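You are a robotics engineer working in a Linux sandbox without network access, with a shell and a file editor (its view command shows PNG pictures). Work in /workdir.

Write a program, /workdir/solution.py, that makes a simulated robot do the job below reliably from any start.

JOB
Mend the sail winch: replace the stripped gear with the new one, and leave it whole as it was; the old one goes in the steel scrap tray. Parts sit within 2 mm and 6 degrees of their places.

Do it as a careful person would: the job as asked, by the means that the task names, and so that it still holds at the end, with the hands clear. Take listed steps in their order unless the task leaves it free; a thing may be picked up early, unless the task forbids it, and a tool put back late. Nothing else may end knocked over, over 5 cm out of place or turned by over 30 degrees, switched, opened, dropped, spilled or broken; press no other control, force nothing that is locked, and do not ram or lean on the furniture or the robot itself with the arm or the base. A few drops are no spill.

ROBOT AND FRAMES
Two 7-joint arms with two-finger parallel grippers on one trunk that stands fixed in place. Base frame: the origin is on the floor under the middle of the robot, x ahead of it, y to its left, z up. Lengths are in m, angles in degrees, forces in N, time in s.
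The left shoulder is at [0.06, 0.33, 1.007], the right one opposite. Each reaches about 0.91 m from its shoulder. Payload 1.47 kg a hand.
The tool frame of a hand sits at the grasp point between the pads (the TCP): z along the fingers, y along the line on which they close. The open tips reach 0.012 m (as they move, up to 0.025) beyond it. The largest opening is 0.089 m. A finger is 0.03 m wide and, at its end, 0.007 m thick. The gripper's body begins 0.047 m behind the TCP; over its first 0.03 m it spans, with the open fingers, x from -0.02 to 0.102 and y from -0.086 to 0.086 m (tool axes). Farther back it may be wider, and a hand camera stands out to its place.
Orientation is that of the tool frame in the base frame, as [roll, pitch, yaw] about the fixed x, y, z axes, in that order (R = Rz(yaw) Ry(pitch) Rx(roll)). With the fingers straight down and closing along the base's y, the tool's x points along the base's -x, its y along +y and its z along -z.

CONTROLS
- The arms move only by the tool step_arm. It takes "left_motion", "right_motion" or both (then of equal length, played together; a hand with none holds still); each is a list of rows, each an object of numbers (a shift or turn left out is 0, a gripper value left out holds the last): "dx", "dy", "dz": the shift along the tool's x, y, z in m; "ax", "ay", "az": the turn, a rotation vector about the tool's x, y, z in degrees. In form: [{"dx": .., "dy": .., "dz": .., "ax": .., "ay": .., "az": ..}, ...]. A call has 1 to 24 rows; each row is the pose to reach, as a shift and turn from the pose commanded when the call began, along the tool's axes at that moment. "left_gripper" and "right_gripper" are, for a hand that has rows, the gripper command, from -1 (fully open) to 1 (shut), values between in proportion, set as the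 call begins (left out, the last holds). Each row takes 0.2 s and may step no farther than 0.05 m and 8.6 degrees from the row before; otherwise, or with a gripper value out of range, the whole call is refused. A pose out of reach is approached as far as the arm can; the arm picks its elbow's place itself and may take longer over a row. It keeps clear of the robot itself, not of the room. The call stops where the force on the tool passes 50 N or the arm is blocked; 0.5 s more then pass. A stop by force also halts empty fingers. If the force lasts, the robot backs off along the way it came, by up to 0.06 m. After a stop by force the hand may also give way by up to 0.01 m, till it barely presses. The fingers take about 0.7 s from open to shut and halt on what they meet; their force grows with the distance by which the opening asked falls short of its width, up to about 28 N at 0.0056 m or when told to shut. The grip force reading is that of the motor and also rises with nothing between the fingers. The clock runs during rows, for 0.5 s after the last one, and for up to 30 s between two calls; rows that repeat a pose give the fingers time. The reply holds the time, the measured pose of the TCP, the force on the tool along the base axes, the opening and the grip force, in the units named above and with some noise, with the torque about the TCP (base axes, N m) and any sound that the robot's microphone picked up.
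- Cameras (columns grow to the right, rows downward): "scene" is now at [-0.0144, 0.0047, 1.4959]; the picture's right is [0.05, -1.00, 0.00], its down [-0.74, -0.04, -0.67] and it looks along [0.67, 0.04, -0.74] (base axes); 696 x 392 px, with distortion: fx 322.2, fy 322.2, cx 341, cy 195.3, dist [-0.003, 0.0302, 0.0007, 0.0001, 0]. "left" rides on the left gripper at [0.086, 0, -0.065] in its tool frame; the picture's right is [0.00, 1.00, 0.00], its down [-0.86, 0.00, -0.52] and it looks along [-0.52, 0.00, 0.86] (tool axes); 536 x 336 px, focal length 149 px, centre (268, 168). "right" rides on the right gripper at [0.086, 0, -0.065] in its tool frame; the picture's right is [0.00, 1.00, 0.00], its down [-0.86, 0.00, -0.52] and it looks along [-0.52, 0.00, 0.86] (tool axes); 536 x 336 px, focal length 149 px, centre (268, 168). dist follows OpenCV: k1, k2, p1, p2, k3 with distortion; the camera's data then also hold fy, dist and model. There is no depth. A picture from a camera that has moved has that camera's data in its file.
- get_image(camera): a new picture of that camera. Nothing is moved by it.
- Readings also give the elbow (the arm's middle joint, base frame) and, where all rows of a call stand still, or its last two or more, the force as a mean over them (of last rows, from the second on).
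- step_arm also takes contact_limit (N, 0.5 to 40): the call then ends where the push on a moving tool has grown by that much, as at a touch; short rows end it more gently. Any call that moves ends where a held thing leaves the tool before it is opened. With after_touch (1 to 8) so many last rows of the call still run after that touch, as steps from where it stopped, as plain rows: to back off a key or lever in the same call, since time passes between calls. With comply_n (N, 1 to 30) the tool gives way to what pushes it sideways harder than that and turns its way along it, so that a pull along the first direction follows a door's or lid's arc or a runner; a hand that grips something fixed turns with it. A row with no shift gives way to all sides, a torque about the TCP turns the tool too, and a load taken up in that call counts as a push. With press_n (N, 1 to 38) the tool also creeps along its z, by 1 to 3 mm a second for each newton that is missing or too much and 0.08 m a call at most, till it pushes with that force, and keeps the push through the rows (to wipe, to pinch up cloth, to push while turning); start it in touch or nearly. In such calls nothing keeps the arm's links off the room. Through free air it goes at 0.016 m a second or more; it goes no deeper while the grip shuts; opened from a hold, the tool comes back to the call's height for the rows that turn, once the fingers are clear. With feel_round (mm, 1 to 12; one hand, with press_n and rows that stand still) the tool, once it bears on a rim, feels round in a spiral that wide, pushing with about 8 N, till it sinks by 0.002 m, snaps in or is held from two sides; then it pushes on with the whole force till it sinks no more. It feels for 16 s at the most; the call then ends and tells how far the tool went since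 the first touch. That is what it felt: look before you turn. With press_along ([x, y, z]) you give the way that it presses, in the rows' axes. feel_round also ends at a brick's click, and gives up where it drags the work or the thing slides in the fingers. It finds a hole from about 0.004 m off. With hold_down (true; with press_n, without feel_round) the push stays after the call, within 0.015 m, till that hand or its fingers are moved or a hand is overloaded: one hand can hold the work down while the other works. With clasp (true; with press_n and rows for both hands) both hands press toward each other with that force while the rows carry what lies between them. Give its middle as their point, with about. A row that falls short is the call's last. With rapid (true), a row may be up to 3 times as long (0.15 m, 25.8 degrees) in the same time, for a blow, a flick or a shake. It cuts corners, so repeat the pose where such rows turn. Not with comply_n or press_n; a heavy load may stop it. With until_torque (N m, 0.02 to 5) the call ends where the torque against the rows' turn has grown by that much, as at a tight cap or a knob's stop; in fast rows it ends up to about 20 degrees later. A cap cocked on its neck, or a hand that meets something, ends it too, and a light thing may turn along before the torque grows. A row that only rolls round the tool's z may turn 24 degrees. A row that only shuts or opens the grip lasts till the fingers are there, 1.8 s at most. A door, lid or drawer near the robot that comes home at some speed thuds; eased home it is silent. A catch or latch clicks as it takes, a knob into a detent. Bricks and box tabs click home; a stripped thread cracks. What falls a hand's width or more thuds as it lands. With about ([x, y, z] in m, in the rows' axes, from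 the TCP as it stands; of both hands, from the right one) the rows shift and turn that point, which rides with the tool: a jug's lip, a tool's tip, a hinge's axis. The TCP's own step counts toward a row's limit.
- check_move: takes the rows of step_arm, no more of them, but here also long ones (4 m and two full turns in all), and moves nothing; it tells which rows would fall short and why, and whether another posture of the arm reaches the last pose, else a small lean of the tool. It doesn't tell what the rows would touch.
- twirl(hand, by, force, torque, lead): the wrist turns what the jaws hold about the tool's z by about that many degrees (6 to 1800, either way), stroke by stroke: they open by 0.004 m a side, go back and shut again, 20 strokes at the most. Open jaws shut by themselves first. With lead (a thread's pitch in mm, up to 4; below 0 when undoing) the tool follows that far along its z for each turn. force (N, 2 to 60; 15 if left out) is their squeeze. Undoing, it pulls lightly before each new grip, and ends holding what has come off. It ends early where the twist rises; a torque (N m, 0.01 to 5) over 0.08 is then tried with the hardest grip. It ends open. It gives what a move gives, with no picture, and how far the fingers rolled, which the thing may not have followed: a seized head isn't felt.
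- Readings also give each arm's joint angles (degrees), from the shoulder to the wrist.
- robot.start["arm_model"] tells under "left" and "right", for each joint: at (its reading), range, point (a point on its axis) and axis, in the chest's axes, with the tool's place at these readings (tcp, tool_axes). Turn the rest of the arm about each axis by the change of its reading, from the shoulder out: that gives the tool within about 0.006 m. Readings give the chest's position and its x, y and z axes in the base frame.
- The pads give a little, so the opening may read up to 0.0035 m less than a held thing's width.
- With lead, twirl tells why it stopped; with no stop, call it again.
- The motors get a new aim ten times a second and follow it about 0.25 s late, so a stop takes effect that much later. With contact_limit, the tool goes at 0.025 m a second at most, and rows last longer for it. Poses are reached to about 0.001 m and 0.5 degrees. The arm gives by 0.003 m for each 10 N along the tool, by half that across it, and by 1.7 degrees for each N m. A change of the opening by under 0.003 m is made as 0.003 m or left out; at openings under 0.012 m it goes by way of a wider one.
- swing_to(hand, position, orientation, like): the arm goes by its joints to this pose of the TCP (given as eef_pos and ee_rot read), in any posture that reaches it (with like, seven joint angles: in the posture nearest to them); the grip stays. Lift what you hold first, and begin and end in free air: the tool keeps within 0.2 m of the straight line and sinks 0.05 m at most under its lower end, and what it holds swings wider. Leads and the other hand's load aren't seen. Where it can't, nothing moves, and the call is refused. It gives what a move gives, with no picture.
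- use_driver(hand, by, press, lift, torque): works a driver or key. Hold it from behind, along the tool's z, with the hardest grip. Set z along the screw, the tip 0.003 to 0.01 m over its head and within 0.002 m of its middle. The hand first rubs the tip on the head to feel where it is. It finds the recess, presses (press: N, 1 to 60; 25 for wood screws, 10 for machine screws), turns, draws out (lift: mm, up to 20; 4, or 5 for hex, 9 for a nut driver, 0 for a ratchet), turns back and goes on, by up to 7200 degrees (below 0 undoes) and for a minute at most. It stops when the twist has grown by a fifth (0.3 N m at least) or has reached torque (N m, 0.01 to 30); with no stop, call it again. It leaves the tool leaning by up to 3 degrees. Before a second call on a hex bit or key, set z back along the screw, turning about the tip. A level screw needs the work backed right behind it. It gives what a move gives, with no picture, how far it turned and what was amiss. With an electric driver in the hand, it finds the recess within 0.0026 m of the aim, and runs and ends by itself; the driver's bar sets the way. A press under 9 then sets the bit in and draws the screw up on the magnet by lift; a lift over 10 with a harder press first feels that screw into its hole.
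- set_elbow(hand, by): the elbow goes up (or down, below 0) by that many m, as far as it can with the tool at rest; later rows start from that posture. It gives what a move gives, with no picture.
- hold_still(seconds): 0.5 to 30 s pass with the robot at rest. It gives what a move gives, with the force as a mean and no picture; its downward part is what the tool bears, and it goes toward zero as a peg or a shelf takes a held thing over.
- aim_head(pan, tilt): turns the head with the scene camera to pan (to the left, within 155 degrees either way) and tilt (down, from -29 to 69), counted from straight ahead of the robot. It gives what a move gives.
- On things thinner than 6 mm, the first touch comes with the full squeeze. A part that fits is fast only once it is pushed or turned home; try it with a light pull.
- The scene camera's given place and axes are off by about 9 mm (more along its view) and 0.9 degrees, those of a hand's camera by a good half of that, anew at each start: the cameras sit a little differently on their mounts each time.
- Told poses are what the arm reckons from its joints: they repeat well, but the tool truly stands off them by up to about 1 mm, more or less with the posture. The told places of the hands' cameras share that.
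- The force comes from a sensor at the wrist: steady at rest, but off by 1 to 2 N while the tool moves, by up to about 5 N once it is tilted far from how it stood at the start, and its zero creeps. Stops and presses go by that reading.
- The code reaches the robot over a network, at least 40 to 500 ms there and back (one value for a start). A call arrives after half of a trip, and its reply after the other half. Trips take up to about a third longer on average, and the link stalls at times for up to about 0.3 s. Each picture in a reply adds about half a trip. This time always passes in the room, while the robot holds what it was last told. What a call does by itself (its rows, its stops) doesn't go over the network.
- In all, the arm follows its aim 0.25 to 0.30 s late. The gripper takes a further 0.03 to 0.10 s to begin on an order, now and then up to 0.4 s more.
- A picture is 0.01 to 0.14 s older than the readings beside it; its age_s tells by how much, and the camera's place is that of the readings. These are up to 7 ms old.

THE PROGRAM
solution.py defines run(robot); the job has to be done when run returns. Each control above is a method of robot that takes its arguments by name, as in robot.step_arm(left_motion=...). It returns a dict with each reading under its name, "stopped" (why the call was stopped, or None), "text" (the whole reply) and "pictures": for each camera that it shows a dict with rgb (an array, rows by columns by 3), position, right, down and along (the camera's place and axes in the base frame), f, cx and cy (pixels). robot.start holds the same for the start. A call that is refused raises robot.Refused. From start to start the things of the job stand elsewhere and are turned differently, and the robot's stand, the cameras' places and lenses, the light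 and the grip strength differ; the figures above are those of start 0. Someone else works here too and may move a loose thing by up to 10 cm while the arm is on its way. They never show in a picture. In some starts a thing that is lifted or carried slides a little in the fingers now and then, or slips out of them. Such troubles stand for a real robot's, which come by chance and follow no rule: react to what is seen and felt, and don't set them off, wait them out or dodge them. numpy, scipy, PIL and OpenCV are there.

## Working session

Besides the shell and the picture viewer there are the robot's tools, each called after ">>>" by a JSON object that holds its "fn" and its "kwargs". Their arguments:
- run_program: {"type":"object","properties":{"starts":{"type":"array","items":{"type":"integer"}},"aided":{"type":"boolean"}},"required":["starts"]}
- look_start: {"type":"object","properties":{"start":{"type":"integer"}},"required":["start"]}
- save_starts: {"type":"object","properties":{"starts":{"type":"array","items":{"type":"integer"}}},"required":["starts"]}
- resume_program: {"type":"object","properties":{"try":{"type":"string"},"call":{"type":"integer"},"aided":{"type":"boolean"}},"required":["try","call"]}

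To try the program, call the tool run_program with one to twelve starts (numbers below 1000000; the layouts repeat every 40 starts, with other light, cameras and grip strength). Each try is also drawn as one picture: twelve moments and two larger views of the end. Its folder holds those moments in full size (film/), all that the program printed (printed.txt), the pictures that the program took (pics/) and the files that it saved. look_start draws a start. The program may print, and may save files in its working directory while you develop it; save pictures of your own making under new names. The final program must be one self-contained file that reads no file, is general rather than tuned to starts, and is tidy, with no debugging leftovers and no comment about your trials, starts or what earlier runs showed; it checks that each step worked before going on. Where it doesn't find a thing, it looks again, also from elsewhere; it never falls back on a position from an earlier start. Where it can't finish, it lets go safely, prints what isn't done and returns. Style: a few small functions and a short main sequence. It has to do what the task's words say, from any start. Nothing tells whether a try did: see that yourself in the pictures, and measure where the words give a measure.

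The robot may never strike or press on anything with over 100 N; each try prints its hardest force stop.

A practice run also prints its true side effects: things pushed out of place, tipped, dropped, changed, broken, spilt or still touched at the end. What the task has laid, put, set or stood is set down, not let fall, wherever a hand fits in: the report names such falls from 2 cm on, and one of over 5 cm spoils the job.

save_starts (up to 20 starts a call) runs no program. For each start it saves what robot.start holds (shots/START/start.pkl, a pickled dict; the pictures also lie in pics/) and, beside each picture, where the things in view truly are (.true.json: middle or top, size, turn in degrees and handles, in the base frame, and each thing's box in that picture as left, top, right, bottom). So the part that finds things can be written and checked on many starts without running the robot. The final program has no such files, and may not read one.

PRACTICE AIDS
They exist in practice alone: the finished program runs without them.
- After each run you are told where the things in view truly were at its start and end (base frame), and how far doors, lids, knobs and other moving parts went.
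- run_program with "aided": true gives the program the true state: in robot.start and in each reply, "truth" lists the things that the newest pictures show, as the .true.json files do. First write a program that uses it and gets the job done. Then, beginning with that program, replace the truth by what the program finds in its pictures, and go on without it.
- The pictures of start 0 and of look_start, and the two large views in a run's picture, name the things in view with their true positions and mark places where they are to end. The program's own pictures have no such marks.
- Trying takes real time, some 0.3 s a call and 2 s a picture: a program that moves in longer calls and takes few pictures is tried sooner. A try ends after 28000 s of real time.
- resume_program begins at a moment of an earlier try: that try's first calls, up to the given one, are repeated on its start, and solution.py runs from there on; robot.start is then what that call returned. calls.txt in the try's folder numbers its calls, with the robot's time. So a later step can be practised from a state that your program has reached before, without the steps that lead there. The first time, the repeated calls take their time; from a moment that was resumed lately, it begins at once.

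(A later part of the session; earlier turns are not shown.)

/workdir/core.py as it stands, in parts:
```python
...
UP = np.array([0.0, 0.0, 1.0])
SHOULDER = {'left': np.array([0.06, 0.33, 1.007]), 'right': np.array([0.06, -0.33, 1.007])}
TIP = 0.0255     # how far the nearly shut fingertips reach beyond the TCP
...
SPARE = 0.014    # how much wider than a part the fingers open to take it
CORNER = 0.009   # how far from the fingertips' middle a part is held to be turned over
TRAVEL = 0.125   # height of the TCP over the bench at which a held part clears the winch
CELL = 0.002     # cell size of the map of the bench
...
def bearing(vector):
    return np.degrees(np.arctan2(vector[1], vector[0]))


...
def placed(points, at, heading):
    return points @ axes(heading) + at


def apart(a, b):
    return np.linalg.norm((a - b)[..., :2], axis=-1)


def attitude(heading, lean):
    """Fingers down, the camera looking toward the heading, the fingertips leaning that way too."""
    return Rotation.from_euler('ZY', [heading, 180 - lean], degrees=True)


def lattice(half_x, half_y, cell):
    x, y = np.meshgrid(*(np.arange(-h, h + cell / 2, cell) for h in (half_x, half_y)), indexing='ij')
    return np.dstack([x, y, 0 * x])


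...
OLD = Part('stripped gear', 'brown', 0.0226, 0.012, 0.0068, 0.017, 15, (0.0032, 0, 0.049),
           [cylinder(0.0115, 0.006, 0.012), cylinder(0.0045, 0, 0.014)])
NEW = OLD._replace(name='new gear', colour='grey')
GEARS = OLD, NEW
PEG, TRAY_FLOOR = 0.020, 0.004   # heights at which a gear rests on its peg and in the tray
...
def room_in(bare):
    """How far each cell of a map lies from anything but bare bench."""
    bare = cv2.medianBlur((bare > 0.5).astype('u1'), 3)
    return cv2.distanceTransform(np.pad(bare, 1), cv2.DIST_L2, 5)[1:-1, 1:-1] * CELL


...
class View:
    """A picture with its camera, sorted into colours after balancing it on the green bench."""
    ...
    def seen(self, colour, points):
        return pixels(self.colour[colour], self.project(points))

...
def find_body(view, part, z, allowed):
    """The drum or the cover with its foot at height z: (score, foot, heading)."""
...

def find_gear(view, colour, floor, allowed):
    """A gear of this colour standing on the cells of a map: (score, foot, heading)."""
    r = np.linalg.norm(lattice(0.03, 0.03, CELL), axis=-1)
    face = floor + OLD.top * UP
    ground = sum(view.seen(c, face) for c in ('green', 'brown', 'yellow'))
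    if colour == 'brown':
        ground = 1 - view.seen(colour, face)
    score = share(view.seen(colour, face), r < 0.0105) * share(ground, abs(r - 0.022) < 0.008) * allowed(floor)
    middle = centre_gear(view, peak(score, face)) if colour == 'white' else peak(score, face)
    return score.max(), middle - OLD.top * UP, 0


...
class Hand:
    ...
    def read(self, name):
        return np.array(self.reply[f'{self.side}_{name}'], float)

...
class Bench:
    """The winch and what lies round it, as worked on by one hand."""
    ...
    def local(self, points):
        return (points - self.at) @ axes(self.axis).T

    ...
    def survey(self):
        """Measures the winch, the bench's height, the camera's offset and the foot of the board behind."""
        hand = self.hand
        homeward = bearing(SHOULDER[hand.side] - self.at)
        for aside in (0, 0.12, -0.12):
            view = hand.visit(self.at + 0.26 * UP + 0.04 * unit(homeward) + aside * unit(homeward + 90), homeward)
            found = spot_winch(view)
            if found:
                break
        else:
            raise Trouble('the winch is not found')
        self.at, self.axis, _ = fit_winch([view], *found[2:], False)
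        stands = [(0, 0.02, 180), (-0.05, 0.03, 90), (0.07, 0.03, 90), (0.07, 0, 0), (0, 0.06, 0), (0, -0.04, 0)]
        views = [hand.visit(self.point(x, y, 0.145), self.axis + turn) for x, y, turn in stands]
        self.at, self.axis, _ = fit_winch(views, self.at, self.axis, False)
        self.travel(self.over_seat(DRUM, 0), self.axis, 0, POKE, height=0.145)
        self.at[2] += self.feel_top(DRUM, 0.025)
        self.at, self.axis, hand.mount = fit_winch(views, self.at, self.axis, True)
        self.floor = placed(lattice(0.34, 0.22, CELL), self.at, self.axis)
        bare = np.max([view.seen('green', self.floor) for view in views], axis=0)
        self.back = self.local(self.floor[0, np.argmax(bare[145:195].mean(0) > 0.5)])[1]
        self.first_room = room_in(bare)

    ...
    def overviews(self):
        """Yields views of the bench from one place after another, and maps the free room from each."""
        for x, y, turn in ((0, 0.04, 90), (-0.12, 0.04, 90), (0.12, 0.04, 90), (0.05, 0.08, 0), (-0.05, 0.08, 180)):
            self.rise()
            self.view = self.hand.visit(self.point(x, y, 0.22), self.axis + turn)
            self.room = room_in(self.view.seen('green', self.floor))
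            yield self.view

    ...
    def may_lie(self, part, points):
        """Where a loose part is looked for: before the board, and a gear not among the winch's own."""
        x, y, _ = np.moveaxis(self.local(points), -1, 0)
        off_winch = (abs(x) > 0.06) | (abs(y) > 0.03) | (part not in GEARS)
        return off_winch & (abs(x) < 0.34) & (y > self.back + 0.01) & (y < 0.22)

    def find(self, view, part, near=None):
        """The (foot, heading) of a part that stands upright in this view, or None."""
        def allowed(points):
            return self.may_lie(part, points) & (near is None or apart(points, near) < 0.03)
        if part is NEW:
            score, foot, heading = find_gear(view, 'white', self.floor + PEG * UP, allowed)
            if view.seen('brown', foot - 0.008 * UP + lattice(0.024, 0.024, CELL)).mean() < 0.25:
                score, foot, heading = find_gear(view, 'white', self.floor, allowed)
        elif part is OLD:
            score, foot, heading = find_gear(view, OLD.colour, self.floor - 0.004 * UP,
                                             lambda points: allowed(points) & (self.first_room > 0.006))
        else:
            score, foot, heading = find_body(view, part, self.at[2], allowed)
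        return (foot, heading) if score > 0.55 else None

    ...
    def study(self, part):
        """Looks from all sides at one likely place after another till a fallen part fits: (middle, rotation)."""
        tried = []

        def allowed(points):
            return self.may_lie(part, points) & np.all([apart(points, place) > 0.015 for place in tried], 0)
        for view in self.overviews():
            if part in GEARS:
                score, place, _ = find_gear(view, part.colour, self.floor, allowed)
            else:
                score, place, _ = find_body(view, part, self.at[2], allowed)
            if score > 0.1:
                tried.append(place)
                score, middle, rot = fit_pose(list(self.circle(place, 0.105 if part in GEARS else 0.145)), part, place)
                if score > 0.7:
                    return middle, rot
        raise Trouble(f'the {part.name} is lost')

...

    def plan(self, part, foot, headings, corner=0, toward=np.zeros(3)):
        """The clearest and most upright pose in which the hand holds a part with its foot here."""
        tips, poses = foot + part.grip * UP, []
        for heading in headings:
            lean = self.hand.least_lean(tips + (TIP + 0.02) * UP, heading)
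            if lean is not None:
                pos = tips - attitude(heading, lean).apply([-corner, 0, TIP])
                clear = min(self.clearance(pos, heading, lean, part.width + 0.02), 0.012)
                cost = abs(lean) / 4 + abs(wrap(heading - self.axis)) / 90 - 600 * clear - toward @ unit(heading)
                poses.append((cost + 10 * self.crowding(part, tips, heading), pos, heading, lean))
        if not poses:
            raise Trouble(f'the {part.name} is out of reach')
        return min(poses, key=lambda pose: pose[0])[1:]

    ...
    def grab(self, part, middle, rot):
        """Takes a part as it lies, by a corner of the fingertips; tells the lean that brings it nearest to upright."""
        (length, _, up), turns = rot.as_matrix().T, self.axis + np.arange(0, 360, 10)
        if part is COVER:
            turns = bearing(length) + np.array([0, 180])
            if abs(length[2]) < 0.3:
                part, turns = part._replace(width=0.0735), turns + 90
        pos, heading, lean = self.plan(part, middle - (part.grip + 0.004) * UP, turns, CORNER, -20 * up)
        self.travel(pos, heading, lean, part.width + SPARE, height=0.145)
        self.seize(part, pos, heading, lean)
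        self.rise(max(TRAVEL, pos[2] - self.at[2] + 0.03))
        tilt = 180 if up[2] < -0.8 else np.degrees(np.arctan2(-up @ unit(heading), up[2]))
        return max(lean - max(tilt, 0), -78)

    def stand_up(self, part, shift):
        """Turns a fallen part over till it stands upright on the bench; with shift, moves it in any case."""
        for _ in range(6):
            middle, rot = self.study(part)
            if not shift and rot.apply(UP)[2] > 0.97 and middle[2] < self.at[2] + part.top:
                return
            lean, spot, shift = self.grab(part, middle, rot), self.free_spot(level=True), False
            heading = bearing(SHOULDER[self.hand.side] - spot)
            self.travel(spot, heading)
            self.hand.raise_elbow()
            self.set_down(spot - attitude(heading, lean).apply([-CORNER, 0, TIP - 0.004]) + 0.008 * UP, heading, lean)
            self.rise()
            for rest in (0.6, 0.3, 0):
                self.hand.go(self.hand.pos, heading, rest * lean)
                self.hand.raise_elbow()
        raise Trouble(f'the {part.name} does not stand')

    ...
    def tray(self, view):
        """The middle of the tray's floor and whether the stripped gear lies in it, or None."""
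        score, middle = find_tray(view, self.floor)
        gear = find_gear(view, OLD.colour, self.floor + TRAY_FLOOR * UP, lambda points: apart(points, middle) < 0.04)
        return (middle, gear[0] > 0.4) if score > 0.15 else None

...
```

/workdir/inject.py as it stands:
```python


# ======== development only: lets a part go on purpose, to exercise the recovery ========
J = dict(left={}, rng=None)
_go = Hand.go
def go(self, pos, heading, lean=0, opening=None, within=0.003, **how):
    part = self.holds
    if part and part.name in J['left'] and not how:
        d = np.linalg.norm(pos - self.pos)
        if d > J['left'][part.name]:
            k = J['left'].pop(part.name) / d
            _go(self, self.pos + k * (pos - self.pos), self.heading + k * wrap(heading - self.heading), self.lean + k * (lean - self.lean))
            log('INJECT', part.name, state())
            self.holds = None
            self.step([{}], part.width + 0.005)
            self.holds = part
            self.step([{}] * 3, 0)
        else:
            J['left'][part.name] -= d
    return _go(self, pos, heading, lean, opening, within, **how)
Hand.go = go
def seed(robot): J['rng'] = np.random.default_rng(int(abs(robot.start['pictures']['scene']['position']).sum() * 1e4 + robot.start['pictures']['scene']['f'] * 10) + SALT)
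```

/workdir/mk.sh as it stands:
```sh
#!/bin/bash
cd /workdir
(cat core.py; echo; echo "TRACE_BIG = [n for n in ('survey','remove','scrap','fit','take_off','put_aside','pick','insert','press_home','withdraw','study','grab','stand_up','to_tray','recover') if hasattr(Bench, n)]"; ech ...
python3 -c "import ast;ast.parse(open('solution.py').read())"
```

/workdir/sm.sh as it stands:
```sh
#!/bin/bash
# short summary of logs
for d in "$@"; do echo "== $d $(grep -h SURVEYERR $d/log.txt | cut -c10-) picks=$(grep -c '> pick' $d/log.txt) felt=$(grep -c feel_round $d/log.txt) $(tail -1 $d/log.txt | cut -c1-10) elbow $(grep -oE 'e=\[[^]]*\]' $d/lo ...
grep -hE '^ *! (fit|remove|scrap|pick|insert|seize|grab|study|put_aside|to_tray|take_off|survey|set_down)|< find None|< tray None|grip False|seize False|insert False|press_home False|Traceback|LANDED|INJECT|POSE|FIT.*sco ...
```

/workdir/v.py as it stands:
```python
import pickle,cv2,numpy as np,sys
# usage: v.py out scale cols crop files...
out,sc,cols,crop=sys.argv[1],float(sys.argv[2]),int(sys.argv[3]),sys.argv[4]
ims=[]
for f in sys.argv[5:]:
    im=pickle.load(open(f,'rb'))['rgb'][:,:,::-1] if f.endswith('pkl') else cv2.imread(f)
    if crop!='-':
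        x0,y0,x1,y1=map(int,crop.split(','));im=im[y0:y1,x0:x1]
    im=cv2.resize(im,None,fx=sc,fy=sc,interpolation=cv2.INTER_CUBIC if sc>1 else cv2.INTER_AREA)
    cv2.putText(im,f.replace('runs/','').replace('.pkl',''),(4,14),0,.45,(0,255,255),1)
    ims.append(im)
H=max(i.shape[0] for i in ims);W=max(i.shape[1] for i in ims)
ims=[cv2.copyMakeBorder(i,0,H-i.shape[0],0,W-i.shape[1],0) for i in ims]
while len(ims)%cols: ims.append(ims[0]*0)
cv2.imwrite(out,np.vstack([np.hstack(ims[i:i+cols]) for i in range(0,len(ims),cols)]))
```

```bash
cd /workdir && N=30 ./sm.sh runs/023_start*
```

```text
== runs/023_start70  [ 0.1 -0.4 -0.4] 0.17 picks=4 felt=1 END t=290  elbow -0.21 -0.1
 INJECT stripped gear t=118 p=[148.2 -15.6 125.5]
 ! to_tray slip t=120 p=[147.5 -16.3 125.3]
 LANDED stripped gear 10 ([19.0, -74.0, 7.0], 'tilt', 180, 'yaw', -9)
== runs/023_start80  [-0.   0.7 -0.3] -0.24 picks=3 felt=2 END t=315  elbow -0.29 -0.16
 INJECT stripped gear t=144 p=[146.3 -14. 125.7]
 ! to_tray slip t=147 p=[146.4 -13.8 125.6]
 LANDED stripped gear 10 ([151.0, -8.0, 11.0], 'tilt', 180, 'yaw', -144)
== runs/023_start81  [ 0.5 -0.8  0. ] 0.22 picks=3 felt=2 END t=357  elbow -0.27 -0.14
 INJECT cover t=86 p=[ 11.4 11. 122.7]
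 ! put_aside slip t=89 p=[ 11.4 11.1 122.3]
 LANDED cover 9 ([9.0, 2.0, 69.0], 'tilt', 7, 'yaw', 31)
 POSE [ 9. 1. 69.] tilt 7 ('true', [9.0, 2.0, 69.0], 6)
 POSE [102. 98. 13.] tilt 3 ('true', [101.0, 98.0, 12.0], 0)
== runs/023_start83  [ 0.1  0.9 -0.1] 0.01 picks=1 felt=0 END t=387  elbow -0.37 -0.21
 INJECT new gear t=155 p=[-74.1 14.1 124.4]
 ! insert slip t=158 p=[-72.7 14.5 124.7]
 LANDED new gear 17 ([-104.0, 20.0, 7.0], 'tilt', 180, 'yaw', -1)
 POSE [-105. 20. 7.] tilt 176 ('true', [-104.0, 20.0, 7.0], 180)
 < grip False t=213 p=[-111.1 26.9 38.8]
 ! seize Mishap('the new gear is not gripped') t=213 p=[-111.1 26.9 38.8]
 ! grab Mishap('the new gear is not gripped') t=213 p=[-111.1 26.9 38.8]
 POSE [-105. 20. 7.] tilt 174 ('true', [-105.0, 19.0, 7.0], 180)
 < grip False t=270 p=[-111.8 26.1 39. ]
 ! seize Mishap('the new gear is not gripped') t=270 p=[-111.8 26.1 39. ]
 ! grab Mishap('the new gear is not gripped') t=270 p=[-111.8 26.1 39. ]
 POSE [-105. 19. 7.] tilt 175 ('true', [-105.0, 18.0, 7.0], 180)
 < grip False t=329 p=[-112. 25. 38.3]
 ! seize Mishap('the new gear is not gripped') t=329 p=[-112. 25. 38.3]
 ! grab Mishap('the new gear is not gripped') t=329 p=[-112. 25. 38.3]
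 POSE [-106. 18. 7.] tilt 175 None
 < grip False t=383 p=[-112.7 23.4 38.6]
 ! seize Mishap('the new gear is not gripped') t=383 p=[-112.7 23.4 38.6]
 ! grab Mishap('the new gear is not gripped') t=383 p=[-112.7 23.4 38.6]
 ! remove Trouble('the new gear cannot be held') t=383 p=[-112.7 23.4 38.6]
! fit Trouble('the new gear cannot be held') t=383 p=[-112.7 23.4 38.6]
Stopped: the new gear cannot be held. Not done: fit the new gear, refit the cover, refit the drum, check the tray.
== runs/023_start88  [ 0.6 -0.4  0.2] -0.14 picks=4 felt=1 END t=515  elbow 0.16 0.41
 INJECT new gear t=173 p=[-57.1 -0.4 124.4]
 ! insert slip t=176 p=[-57.1 -0.4 124.4]
 LANDED new gear 17 ([-140.0, -73.0, 7.0], 'tilt', 180, 'yaw', 56)
 POSE [-141. -74. 8.] tilt 162 ('true', [-140.0, -73.0, 7.0], 180)
 POSE [-206. 93. 12.] tilt 95 ('true', [-205.0, 93.0, 11.0], 90)
 . {} the left forearm leant on something, up to 23 N t=320 p=[-265.5 99.1 58.4]
 . {'contact_limit': 2} the left forearm leant on something, up to 56 N hardest press of base, trunk or arm so far: 55 N
 . {} the left forearm leant on something, up to 26 N hardest press of base, trunk or arm so far: 55 N stops so far: 1 t
 . {} the left forearm leant on something, up to 20 N hardest press of base, trunk or arm so far: 55 N stops so far: 1 t
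 POSE [-326. 128. 9.] tilt 5 ('true', [-325.0, 128.0, 7.0], 0)
```

```bash
cd /workdir && grep -A60 INJECT runs/023_start83/log.txt | grep -E "< plan|contact_limit': 4|< grip|POSE|seize|look" | cut -c1-170 | tr -s ' ' | head -24;  awk '$2>190 && $2<216' runs/023_start83/calls.txt; grep -A300 INJECT runs/023_start88/log.txt | grep -E "< grab|free_spot|leant|set_down" | cut -c1-260 | tr -s ' ' | head; d=runs/023_start83; python3 v.py m.png 2 2 130,30,410,230 $d/19.pkl $d/20.pkl $d/21.pkl $d/22.pkl
```

```text
 look 17
 look 18
 look 19
 look 20
 look 21
 look 22
 POSE [-105. 20. 7.] tilt 176 ('true', [-104.0, 20.0, 7.0], 180)
 < plan ([ 0.6269 -0.1902 0.768 ], 400.0101, 0) 
 . {'contact_limit': 4} touch t=207 p=[-110.8 26.9 36.5] h=-50.0 l=0.0 w=0.0364 F=[-0.1 -1.1 1.4] e=[-0.24 1.21]
 < grip False t=213 p=[-111.1 26.9 38.8] h=-49.9 l=0.1 w=0.0369 F=[ 0.5 -0.2 -0.2] e=[-0.24 1.21]
 ! seize Mishap('the new gear is not gripped') t=213 p=[-111.1 26.9 38.8] h=-49.9 l=0.1 w=0.0369 F=[ 0.5 -0.2 -0.2] e=[-0.24 1.21]
 look 23
 look 24
 look 25
 look 26
 look 27
 look 28
 POSE [-105. 20. 7.] tilt 174 ('true', [-105.0, 19.0, 7.0], 180)
 < plan ([ 0.6274 -0.1906 0.7683], 400.0101, 0) 
 . {'contact_limit': 4} touch t=264 p=[-111.5 26.7 36.3] h=-50.1 l=0.2 w=0.0369 F=[ 0.2 -0.6 -0.1] e=[-0.24 1.21]
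 < grip False t=270 p=[-111.8 26.1 39. ] h=-50.1 l=0.4 w=0.0369 F=[ 0.1 -0.4 -0.5] e=[-0.24 1.21]
 ! seize Mishap('the new gear is not gripped') t=270 p=[-111.8 26.1 39. ] h=-50.1 l=0.4 w=0.0369 F=[ 0.1 -0.4 -0.5] e=[-0.24 1.21]
 look 29
 look 30
138 192.3 s step_arm
139 197.3 s step_arm
140 201.3 s step_arm
141 206.8 s step_arm
142 207.6 s step_arm
143 208.4 s step_arm
144 209.2 s step_arm
145 210.0 s step_arm
146 211.6 s step_arm
147 213.2 s step_arm
148 214.5 s step_arm
 < grab -78 t=241 p=[-145.5 -66.9 124.5] h=-49.8 l=-0.1 w=0.0225 F=[0.1 0. 0.2] e=[0.4 1.21]
 < free_spot [0.5999 0.1873 0.7402] 
 < set_down None t=254 p=[-194.7 107. 67.2] h=30.2 l=-78.2 w=0.0324 F=[ 0.6 -0.2 0.1] e=[0.16 1.11]
 < grab -78 t=314 p=[-214.5 89. 124.6] h=20.1 l=0.1 w=0.0228 F=[0. 0.1 0.1] e=[0.3 1.25]
 < free_spot [0.6564 0.1419 0.7402] 
 . {} the left forearm leant on something, up to 23 N t=320 p=[-265.5 99.1 58.4] h=27.8 l=-78.4 w=0.0228 F=[ 0.4 -0.5 0.3] e=[0.24 1.12]
 . {'contact_limit': 2} the left forearm leant on something, up to 56 N hardest press of base, trunk or arm so far: 55 N stops so far: 1 stopped in row 1 (left hand): the arm was blocked (forearm on something outside); the commanded pose is now the meas
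 . {} the left forearm leant on something, up to 26 N hardest press of base, trunk or arm so far: 55 N stops so far: 1 t=323 p=[-265.4 97.6 57.7] h=28.1 l=-78.3 w=0.0324 F=[ 0.2 -0.2 0.4] e=[0.24 1.12]
 . {} the left forearm leant on something, up to 20 N hardest press of base, trunk or arm so far: 55 N stops so far: 1 t=324 p=[-265.6 97.7 86.3] h=27.6 l=-78.0 w=0.0324 F=[ 0.1 -0.1 0.4] e=[0.24 1.14]
 < set_down None t=324 p=[-265.6 97.7 86.3] h=27.6 l=-78.0 w=0.0324 F=[ 0.1 -0.1 0.4] e=[0.24 1.14]
```

View /workdir/m.png

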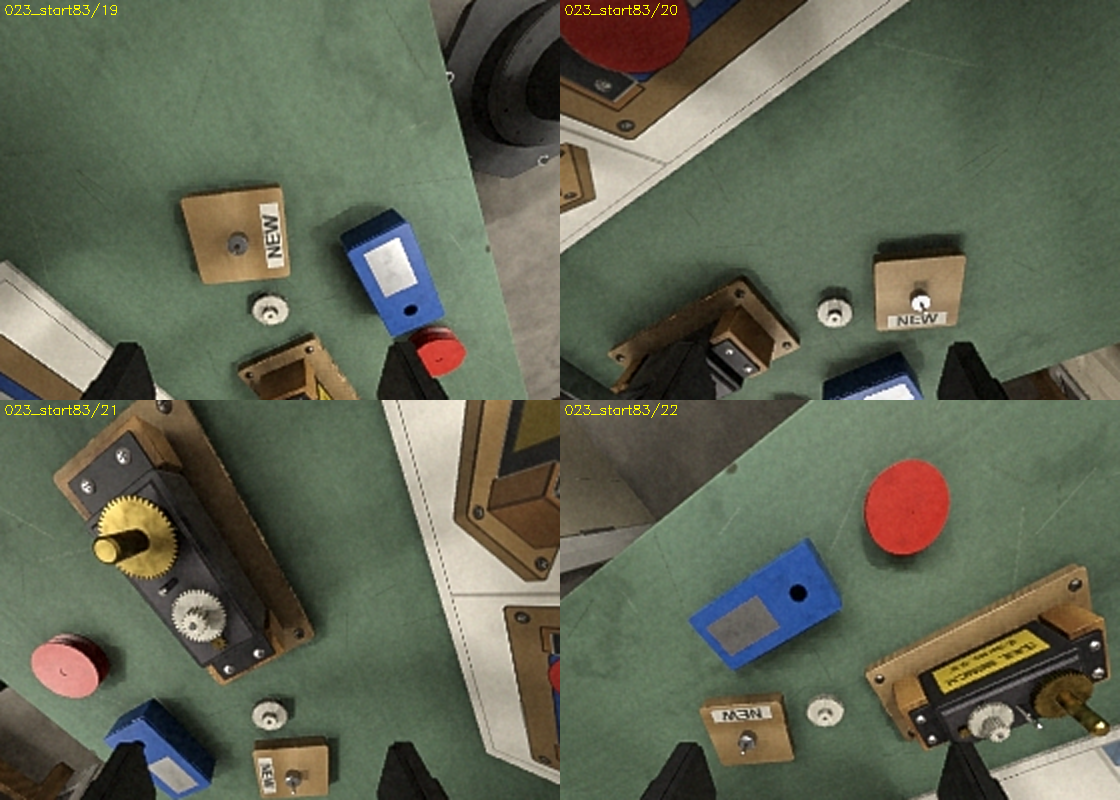

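```bash
cd /workdir && ls runs/023_start88/film | tr '\n' ' '; d=runs/023_start88/film; python3 v.py m.png 0.8 2 - $(ls $d/*.png | sed -n 6,9p)
```

```text
00_0s.png 01_27s.png 02_53s.png 03_80s.png 04_103s.png 05_135s.png 06_171s.png 07_216s.png 08_270s.png 09_343s.png 10_426s.png 11_515s.png 
```

View /workdir/m.png

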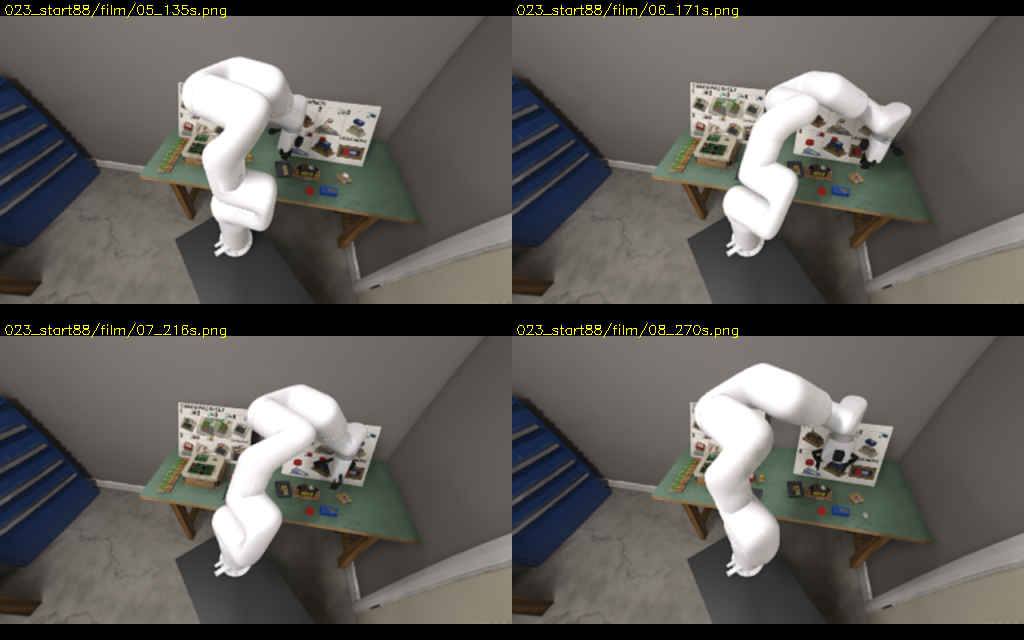

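```bash
cd /workdir && python3 - <<'E'
s = open('core.py').read()
def rep(a, b):
    global s
    assert s.count(a) == 1, (s.count(a), a)
    s = s.replace(a, b)
rep("CORNER = 0.009   # how far from the fingertips' middle a part is held to be turned over\n", "")
rep("def plan(self, part, foot, headings, corner=0, toward=np.zeros(3)):", "def plan(self, part, foot, headings, toward=np.zeros(3)):")
rep("pos = tips - attitude(heading, lean).apply([-corner, 0, TIP])", "pos = tips - attitude(heading, lean).apply(TIP * UP)")
rep("cost + 10 * self.crowding", "cost + 30 * self.crowding")
rep("Takes a part as it lies, by a corner of the fingertips; tells", "Takes a part as it lies; tells")
rep("turns, CORNER, -20 * up)", "turns, -20 * up)")
rep('''            heading = bearing(SHOULDER[self.hand.side] - spot)
''', '''            heading = self.axis + np.clip(bearing(self.local(SHOULDER[self.hand.side]) - self.local(spot)), 65, 115)
''')
rep("attitude(heading, lean).apply([-CORNER, 0, TIP - 0.004]) + 0.008 * UP", "attitude(heading, lean).apply(TIP * UP) + 0.008 * UP")
open('core.py', 'w').write(s)
E
cat > x6.py <<'E'
SALT = 2
_main = run
def run(robot):
    seed(robot); rng = J['rng']
    J['left'] = {NEW.name: rng.uniform(0.06, 0.2)}
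    _main(robot)
E
./mk.sh && cat inject.py x6.py >> solution.py && python3 -c "import solution"; awk 'length > 120 {print FILENAME": "FNR}' core.py
```

```text
(no output)
```

>>> {"fn": "run_program", "kwargs": {"starts": [83,88,62,70,85,86], "aided": true}}

```text
start 83: the program ran to its end; ended at 298 s after 194 calls; force stops 0; side effects: sw gear on the floor; picture: runs/024_start83/film.png
truly, at the start (base frame, m): new gear middle [0.623, -0.24, 0.767], turned -115.0 degrees; gear cover middle [0.655, -0.08, 0.798], turned -90.0 degrees; winch drum middle [0.655, -0.059, 0.818], turned -90.0 degrees; steel scrap tray top [0.675, 0.08, 0.744], turned -90.0 degrees; peg block middle [0.623, -0.24, 0.755], turned -115.0 degrees; battery hatch middle [0.582, 0.259, 0.751], turned -90.0 degrees; steel scrap tray middle [0.675, 0.08, 0.75], turned -90.0 degrees; crystal holder middle [0.695, 0.217, 0.761], turned -90.0 degrees; crystal block middle [0.695, 0.217, 0.748], turned -90.0 degrees; radio module middle [0.69, 0.285, 0.754], turned -90.0 degrees
truly, at the end (base frame, m): new gear middle [0.292, -0.374, 0.007], turned 129.0 degrees; gear cover middle [0.551, 0.01, 0.752], turned -90.0 degrees; winch drum middle [0.548, -0.089, 0.747], turned -90.0 degrees; stripped gear middle [0.675, 0.08, 0.751], turned 30.0 degrees; steel scrap tray top [0.675, 0.08, 0.744], turned -90.0 degrees; peg block middle [0.622, -0.24, 0.755], turned -115.0 degrees; leaflet middle [0.857, -0.093, 0.873], turned -90.0 degrees; steel scrap tray middle [0.675, 0.08, 0.75], turned -90.0 degrees; battery hatch middle [0.582, 0.259, 0.751], turned -90.0 degrees
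Stopped: the new gear is lost. Not done: fit the new gear, refit the cover, refit the drum, check the tray.

start 88: the program ran to its end; ended at 453 s after 255 calls; force stops 0; side effects: none; picture: runs/024_start88/film.png
truly, at the start (base frame, m): new gear middle [0.648, 0.279, 0.767], turned -17.0 degrees; gear cover middle [0.52, 0.406, 0.798], turned -45.0 degrees; winch drum middle [0.505, 0.421, 0.818], turned -45.0 degrees; steel scrap tray top [0.439, 0.489, 0.744], turned -121.0 degrees; steel scrap tray middle [0.439, 0.489, 0.75], turned -121.0 degrees; crystal holder middle [0.338, 0.645, 0.761], turned -45.0 degrees; crystal block middle [0.338, 0.645, 0.748], turned -45.0 degrees; battery hatch middle [0.229, 0.595, 0.751], turned -45.0 degrees; radio module middle [0.287, 0.689, 0.754], turned -45.0 degrees; leaflet middle [0.722, 0.496, 0.873], turned -47.0 degrees; peg block middle [0.648, 0.279, 0.755], turned -17.0 degrees
truly, at the end (base frame, m): gear cover middle [0.52, 0.406, 0.798], turned -45.0 degrees; winch drum middle [0.505, 0.421, 0.818], turned 30.0 degrees; stripped gear middle [0.438, 0.489, 0.751], turned 105.0 degrees; steel scrap tray top [0.439, 0.489, 0.744], turned -121.0 degrees; door middle [0.369, -0.44, 0.999], turned to 0.0 degrees (shut 0.0, open 100.0); steel scrap tray middle [0.439, 0.489, 0.75], turned -121.0 degrees; peg block middle [0.648, 0.279, 0.755], turned -17.0 degrees; leaflet middle [0.722, 0.496, 0.873], turned -47.0 degrees; crystal holder middle [0.338, 0.645, 0.761], turned -45.0 degrees; crystal block middle [0.338, 0.645, 0.748], turned -45.0 degrees; battery hatch middle [0.229, 0.595, 0.751], turned -45.0 degrees; radio module middle [0.287, 0.689, 0.754], turned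 -45.0 degrees
truly, parts that move: door turns from 0 (shut) to 100 (open) degrees: 0 at the start, 0 to 0 on the way, 0 at the end

start 62: the program ran to its end; ended at 389 s after 194 calls; force stops 0; side effects: none; picture: runs/024_start62/film.png
truly, at the start (base frame, m): new gear middle [0.627, -0.278, 0.767], turned -83.0 degrees; gear cover middle [0.655, -0.08, 0.798], turned -90.0 degrees; winch drum middle [0.655, -0.059, 0.818], turned -90.0 degrees; steel scrap tray top [0.675, 0.08, 0.744], turned -90.0 degrees; battery hatch middle [0.582, 0.259, 0.751], turned -90.0 degrees; crystal holder middle [0.695, 0.217, 0.761], turned -90.0 degrees; steel scrap tray middle [0.675, 0.08, 0.75], turned -90.0 degrees; crystal block middle [0.695, 0.217, 0.748], turned -90.0 degrees; radio module middle [0.69, 0.285, 0.754], turned -90.0 degrees
truly, at the end (base frame, m): new gear middle [0.744, -0.23, 0.748], turned 102.0 degrees; gear cover middle [0.56, 0.013, 0.752], turned -90.0 degrees; winch drum middle [0.55, -0.093, 0.747], turned -90.0 degrees; stripped gear middle [0.675, 0.082, 0.751], turned 0.0 degrees; steel scrap tray top [0.675, 0.08, 0.744], turned -90.0 degrees; peg block middle [0.628, -0.278, 0.755], turned -83.0 degrees; leaflet middle [0.865, -0.025, 0.873], turned -100.0 degrees; steel scrap tray middle [0.675, 0.08, 0.75], turned -90.0 degrees; battery hatch middle [0.582, 0.259, 0.751], turned -90.0 degrees
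Stopped: the new gear is lost. Not done: fit the new gear, refit the cover, refit the drum, check the tray.

start 70: the program ran to its end; ended at 254 s after 178 calls; force stops 0; side effects: none; picture: runs/024_start70/film.png
truly, at the start (base frame, m): new gear middle [0.571, -0.102, 0.767], turned -92.0 degrees; gear cover middle [0.655, -0.08, 0.798], turned -90.0 degrees; winch drum middle [0.655, -0.059, 0.818], turned -90.0 degrees; steel scrap tray top [0.675, 0.08, 0.744], turned -90.0 degrees; peg block middle [0.571, -0.102, 0.755], turned -92.0 degrees; battery hatch middle [0.582, 0.259, 0.751], turned -90.0 degrees
truly, at the end (base frame, m): new gear middle [0.655, -0.077, 0.796], turned -153.0 degrees; gear cover middle [0.655, -0.08, 0.798], turned -90.0 degrees; winch drum middle [0.655, -0.059, 0.818], turned -122.0 degrees; stripped gear middle [0.676, 0.082, 0.751], turned 30.0 degrees; steel scrap tray top [0.675, 0.08, 0.744], turned -90.0 degrees; peg block middle [0.57, -0.102, 0.755], turned -92.0 degrees; steel scrap tray middle [0.675, 0.08, 0.75], turned -90.0 degrees; leaflet middle [0.874, -0.153, 0.873], turned -83.0 degrees; crystal holder middle [0.695, 0.217, 0.761], turned -90.0 degrees; crystal block middle [0.695, 0.217, 0.748], turned -90.0 degrees; battery hatch middle [0.582, 0.259, 0.751], turned -90.0 degrees; radio module middle [0.69, 0.285, 0.754], turned -90.0 degrees

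start 85: the program ran to its end; ended at 536 s after 293 calls; force stops 0; side effects: none; picture: runs/024_start85/film.png
truly, at the start (base frame, m): new gear middle [0.636, -0.343, 0.767], turned -102.0 degrees; gear cover middle [0.655, -0.18, 0.798], turned -90.0 degrees; winch drum middle [0.655, -0.159, 0.818], turned -90.0 degrees; steel scrap tray top [0.557, -0.183, 0.744], turned 112.0 degrees; battery hatch middle [0.582, 0.159, 0.751], turned -90.0 degrees; crystal holder middle [0.695, 0.117, 0.761], turned -90.0 degrees; crystal block middle [0.695, 0.117, 0.748], turned -90.0 degrees; radio module middle [0.69, 0.185, 0.754], turned -90.0 degrees; steel scrap tray middle [0.557, -0.183, 0.75], turned 112.0 degrees; cream radio set middle [0.701, 0.355, 0.787], turned -90.0 degrees
truly, at the end (base frame, m): new gear middle [0.655, -0.177, 0.796], turned 153.0 degrees; gear cover middle [0.655, -0.18, 0.798], turned -90.0 degrees; winch drum middle [0.655, -0.159, 0.818], turned 32.0 degrees; stripped gear middle [0.556, -0.181, 0.751], turned -91.0 degrees; steel scrap tray top [0.557, -0.183, 0.744], turned 112.0 degrees; steel scrap tray middle [0.557, -0.183, 0.75], turned 112.0 degrees; leaflet middle [0.847, -0.131, 0.873], turned -95.0 degrees; peg block middle [0.636, -0.343, 0.755], turned -101.0 degrees; crystal holder middle [0.695, 0.117, 0.761], turned -90.0 degrees; crystal block middle [0.695, 0.117, 0.748], turned -90.0 degrees; battery hatch middle [0.582, 0.159, 0.751], turned -90.0 degrees; radio module middle [0.69, 0.185, 0.754], turned -90.0 degrees

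start 86: the program ran to its end; ended at 539 s after 348 calls; force stops 0; side effects: none; picture: runs/024_start86/film.png
truly, at the start (base frame, m): new gear middle [0.653, -0.311, 0.767], turned -123.0 degrees; gear cover middle [0.705, -0.13, 0.798], turned -90.0 degrees; winch drum middle [0.705, -0.109, 0.818], turned -90.0 degrees; steel scrap tray top [0.725, 0.03, 0.744], turned -90.0 degrees; battery hatch middle [0.632, 0.209, 0.751], turned -90.0 degrees; crystal holder middle [0.745, 0.167, 0.761], turned -90.0 degrees; steel scrap tray middle [0.725, 0.03, 0.75], turned -90.0 degrees; peg block middle [0.653, -0.311, 0.755], turned -123.0 degrees; crystal block middle [0.745, 0.167, 0.748], turned -90.0 degrees; radio module middle [0.74, 0.235, 0.754], turned -90.0 degrees
truly, at the end (base frame, m): new gear middle [0.705, -0.127, 0.796], turned -156.0 degrees; gear cover middle [0.705, -0.13, 0.798], turned -90.0 degrees; winch drum middle [0.705, -0.109, 0.818], turned 0.0 degrees; stripped gear middle [0.726, 0.031, 0.751], turned 0.0 degrees; steel scrap tray top [0.725, 0.03, 0.744], turned -90.0 degrees; leaflet middle [0.909, -0.125, 0.873], turned -85.0 degrees; steel scrap tray middle [0.725, 0.03, 0.75], turned -90.0 degrees; peg block middle [0.653, -0.312, 0.755], turned -123.0 degrees; crystal holder middle [0.745, 0.167, 0.761], turned -90.0 degrees; crystal block middle [0.745, 0.167, 0.748], turned -90.0 degrees; battery hatch middle [0.632, 0.209, 0.751], turned -90.0 degrees; radio module middle [0.74, 0.235, 0.754], turned -90.0 degrees
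```

```bash
cd /workdir && N=30 ./sm.sh runs/024_start*
```

```text
== runs/024_start62  [-0.6 -0.6 -0.2] 0.11 picks=1 felt=0 END t=388  elbow -0.35 -0.13
 INJECT new gear t=196 p=[-69.9 10. 125.3]
 ! insert slip t=200 p=[-70.1 10. 125.5]
 LANDED new gear 17 ([-150.0, -88.0, 8.0], 'tilt', 39, 'yaw', -168)
 FIT new gear at [124. -50. 0.] score 0.57 views to 22
 FIT new gear at [-190. 52. 0.] score 0.58 views to 27
 FIT new gear at [160. -50. 0.] score 0.55 views to 32
 FIT new gear at [140. -50. 0.] score 0.57 views to 37
 FIT new gear at [-210. 48. 0.] score 0.57 views to 42
 ! study Trouble('the new gear is lost') t=381 p=[-183.8 77.9 104.7]
 ! remove Trouble('the new gear is lost') t=381 p=[-183.8 77.9 104.7]
! fit Trouble('the new gear is lost') t=381 p=[-183.8 77.9 104.7]
Stopped: the new gear is lost. Not done: fit the new gear, refit the cover, refit the drum, check the tray.
== runs/024_start70  [ 0.1 -0.4 -0.5] 0.24 picks=3 felt=1 END t=254  elbow -0.21 -0.1
== runs/024_start83  [-0.1  0.8 -0.1] 0.01 picks=1 felt=0 END t=298  elbow -0.37 -0.21
 INJECT new gear t=148 p=[-12.7 2.4 125.7]
 ! insert slip t=152 p=[-12. 2.7 125.5]
 LANDED new gear 17 ([-294.0, 362.0, -733.0], 'tilt', 180, 'yaw', -141)
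 FIT new gear at [124. -48. 0.] score 0.56 views to 22
 FIT new gear at [-148. 52. 0.] score 0.64 views to 27
 FIT new gear at [162. -50. 0.] score 0.57 views to 32
 FIT new gear at [138. -54. 0.] score 0.57 views to 37
 FIT new gear at [-238. -80. 0.] score 0.62 views to 42
 ! study Trouble('the new gear is lost') t=294 p=[-209.9 -16.2 105.4]
 ! remove Trouble('the new gear is lost') t=294 p=[-209.9 -16.2 105.4]
! fit Trouble('the new gear is lost') t=294 p=[-209.9 -16.2 105.4]
Stopped: the new gear is lost. Not done: fit the new gear, refit the cover, refit the drum, check the tray.
== runs/024_start85  [ 0.2 -0.2  0.1] -0.14 picks=4 felt=1 END t=536  elbow -0.35 -0.03
 INJECT new gear t=177 p=[-31.7 4.2 123.9]
 ! insert slip t=180 p=[-31.5 4.2 124. ]
 LANDED new gear 17 ([-109.0, 26.0, 7.0], 'tilt', 180, 'yaw', -90)
 POSE [-110. 26. 7.] tilt 177 ('true', [-109.0, 26.0, 7.0], 180)
 POSE [204. 115. 9.] tilt 26 ('true', [203.0, 115.0, 8.0], 39)
 POSE [-233. 103. 9.] tilt 4 ('true', [-233.0, 103.0, 7.0], 0)
== runs/024_start86  [-0.7 -0.6  0.3] 0.31 picks=5 felt=2 END t=539  elbow -0.33 -0.11
 INJECT new gear t=157 p=[-165.9 48.7 125.4]
 ! insert slip t=159 p=[-165.3 48. 125.7]
 LANDED new gear 17 ([-4.0, 50.0, 8.0], 'tilt', 39, 'yaw', 67)
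 POSE [-5. 49. 8.] tilt 12 ('true', [-4.0, 50.0, 8.0], 39)
 < find None 
 ! pick Mishap('the new gear is not gripped') t=231 p=[-6.4 50.1 61.6]
 POSE [-5. 49. 9.] tilt 13 ('true', [-4.0, 50.0, 8.0], 39)
 < seize False t=277 p=[-5.3 49.4 59.9]
 POSE [-89. 99. 9.] tilt 27 ('true', [-90.0, 99.0, 8.0], 39)
 POSE [198. 91. 9.] tilt 3 ('true', [199.0, 92.0, 7.0], 0)
 < find None 
== runs/024_start88  [ 0.6 -0.2  0.2] -0.41 picks=4 felt=2 END t=453  elbow 0.24 0.38
 INJECT new gear t=177 p=[-27.7 -0.1 125.8]
 ! insert slip t=180 p=[-28.1 -0.1 125.5]
 LANDED new gear 17 ([-155.0, 130.0, 8.0], 'tilt', 39, 'yaw', 47)
 POSE [-156. 131. 9.] tilt 25 ('true', [-155.0, 130.0, 8.0], 39)
 POSE [-215. 95. 9.] tilt 5 ('true', [-215.0, 95.0, 7.0], 0)
```

```bash
cd /workdir && python3 - <<'E'
s = open('core.py').read()
def rep(a, b):
    global s
    assert s.count(a) == 1, (s.count(a), a)
    s = s.replace(a, b)
rep('''def find_gear(view, colour, floor, allowed):
    """A gear of this colour standing on the cells of a map: (score, foot, heading)."""''',
'''def find_gear(view, colour, floor, likely):
    """A gear of this colour standing on the likely cells of a map: (score, foot, heading)."""''')
rep("abs(r - 0.022) < 0.008) * allowed(floor)", "abs(r - 0.022) < 0.008) * likely")
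rep('''        if part is NEW:
            score, foot, heading = find_gear(view, 'white', self.floor + PEG * UP, allowed)
            if view.seen('brown', foot - 0.008 * UP + lattice(0.024, 0.024, CELL)).mean() < 0.25:
                score, foot, heading = find_gear(view, 'white', self.floor, allowed)
        elif part is OLD:
            score, foot, heading = find_gear(view, OLD.colour, self.floor - 0.004 * UP,
                                             lambda points: allowed(points) & (self.first_room > 0.006))
''', '''        cells = allowed(self.floor)
        if part is NEW:
            score, foot, heading = find_gear(view, 'white', self.floor + PEG * UP, cells)
            if view.seen('brown', foot - 0.008 * UP + lattice(0.024, 0.024, CELL)).mean() < 0.25:
                score, foot, heading = find_gear(view, 'white', self.floor, cells)
        elif part is OLD:
            score, foot, heading = find_gear(view, OLD.colour, self.floor - 0.004 * UP, cells & self.was_bare)
''')
rep("self.first_room = room_in(bare)", "self.was_bare = room_in(bare) > 0.005")
rep('''        tried = []

        def allowed(points):
            return self.may_lie(part, points) & np.all([apart(points, place) > 0.015 for place in tried], 0)
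        for view in self.overviews():
            if part in GEARS:
                score, place, _ = find_gear(view, part.colour, self.floor, allowed)
            else:
                score, place, _ = find_body(view, part, self.at[2], allowed)
''', '''        tried, likely = [], np.maximum(self.was_bare, 0.4 * self.may_lie(part, self.floor))

        def untried(points):
            return np.all([apart(points, place) > 0.02 for place in tried], 0)
        for view in self.overviews():
            if part in GEARS:
                score, place, _ = find_gear(view, part.colour, self.floor, likely * untried(self.floor))
            else:
                score, place, _ = find_body(view, part, self.at[2], lambda at: self.may_lie(part, at) & untried(at))
''')
rep("self.floor + TRAY_FLOOR * UP, lambda points: apart(points, middle) < 0.04)", "self.floor + TRAY_FLOOR * UP, apart(self.floor, middle) < 0.04)")
rep("rot.apply(UP)[2] > 0.97 and", "rot.apply(UP)[2] > 0.985 and")
open('core.py', 'w').write(s)
E
awk 'length > 120 {print FILENAME": "FNR}' core.py
cat > t22.py <<'E'
# offline: which candidate does the study pick first
import pickle, sys, glob, numpy as np
import core
from core import *
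np.set_printoptions(precision=3, suppress=True)
def load(d, i):
    p = pickle.load(open('%s/%02d.pkl' % (d, i), 'rb')); return p
for d, ovs in [('runs/024_start62', (18, 23, 28, 33, 38)), ('runs/024_start85', (18,)), ('runs/024_start86', (18,)), ('runs/024_start88', (18,)), ('runs/023_start83', (18,)), ('runs/022_start88', (18, 24))]:
    p = load(d, ovs[0]); b = Bench(None, p['at']); b.axis = p['axis']; b.back = p['back']
    b.floor = placed(lattice(0.34, 0.22, CELL), b.at, b.axis)
    views = [View(load(d, i), p['mount']) for i in range(1, 7)]
    b.was_bare = room_in(np.max([v.seen('green', b.floor) for v in views], axis=0)) > 0.005
    likely = np.maximum(b.was_bare, 0.4 * b.may_lie(NEW, b.floor))
    for i in ovs:
        v = View(load(d, i), p['mount'])
        s, pl, _ = find_gear(v, 'grey', b.floor, likely)
        print(d, i, 'back %.3f' % b.back, '%.2f' % s, b.local(pl) * 1000)
    if '62' in d: cv2.imwrite('z.png', (likely.T[::1, ::-1] * 255).astype('u1'))
E
python3 t22.py; python3 v.py m.png 1.5 2 - runs/024_start62/18.pkl z.png
```

```text
runs/024_start62 18 back -0.104 0.71 [122. -48.   0.]
runs/024_start62 23 back -0.104 0.69 [-152.  -90.    0.]
runs/024_start62 28 back -0.104 0.70 [122. -48.   0.]
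runs/024_start62 33 back -0.104 0.72 [124. -46.   0.]
runs/024_start62 38 back -0.104 0.64 [-248. -104.    0.]
runs/024_start85 18 back -0.092 0.95 [-106.   24.    0.]
runs/024_start86 18 back -0.108 0.84 [-6. 50.  0.]
runs/024_start88 18 back -0.112 0.79 [-154.  130.    0.]
runs/023_start83 18 back -0.108 0.95 [-102.   18.    0.]
runs/022_start88 18 back -0.112 0.88 [-78.   8.   0.]
runs/022_start88 24 back -0.112 0.83 [-78.   2.   0.]
```

View /workdir/m.png

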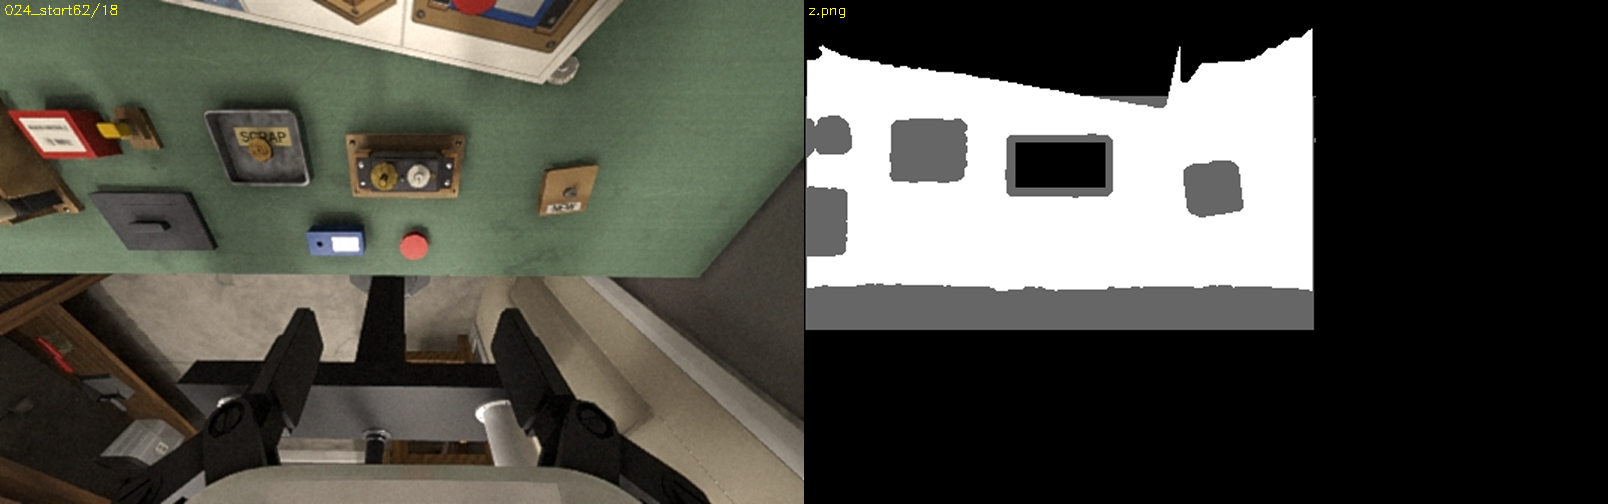

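```bash
cd /workdir && ./mk.sh && python3 -c "import solution"
```

```text
(no output)
```

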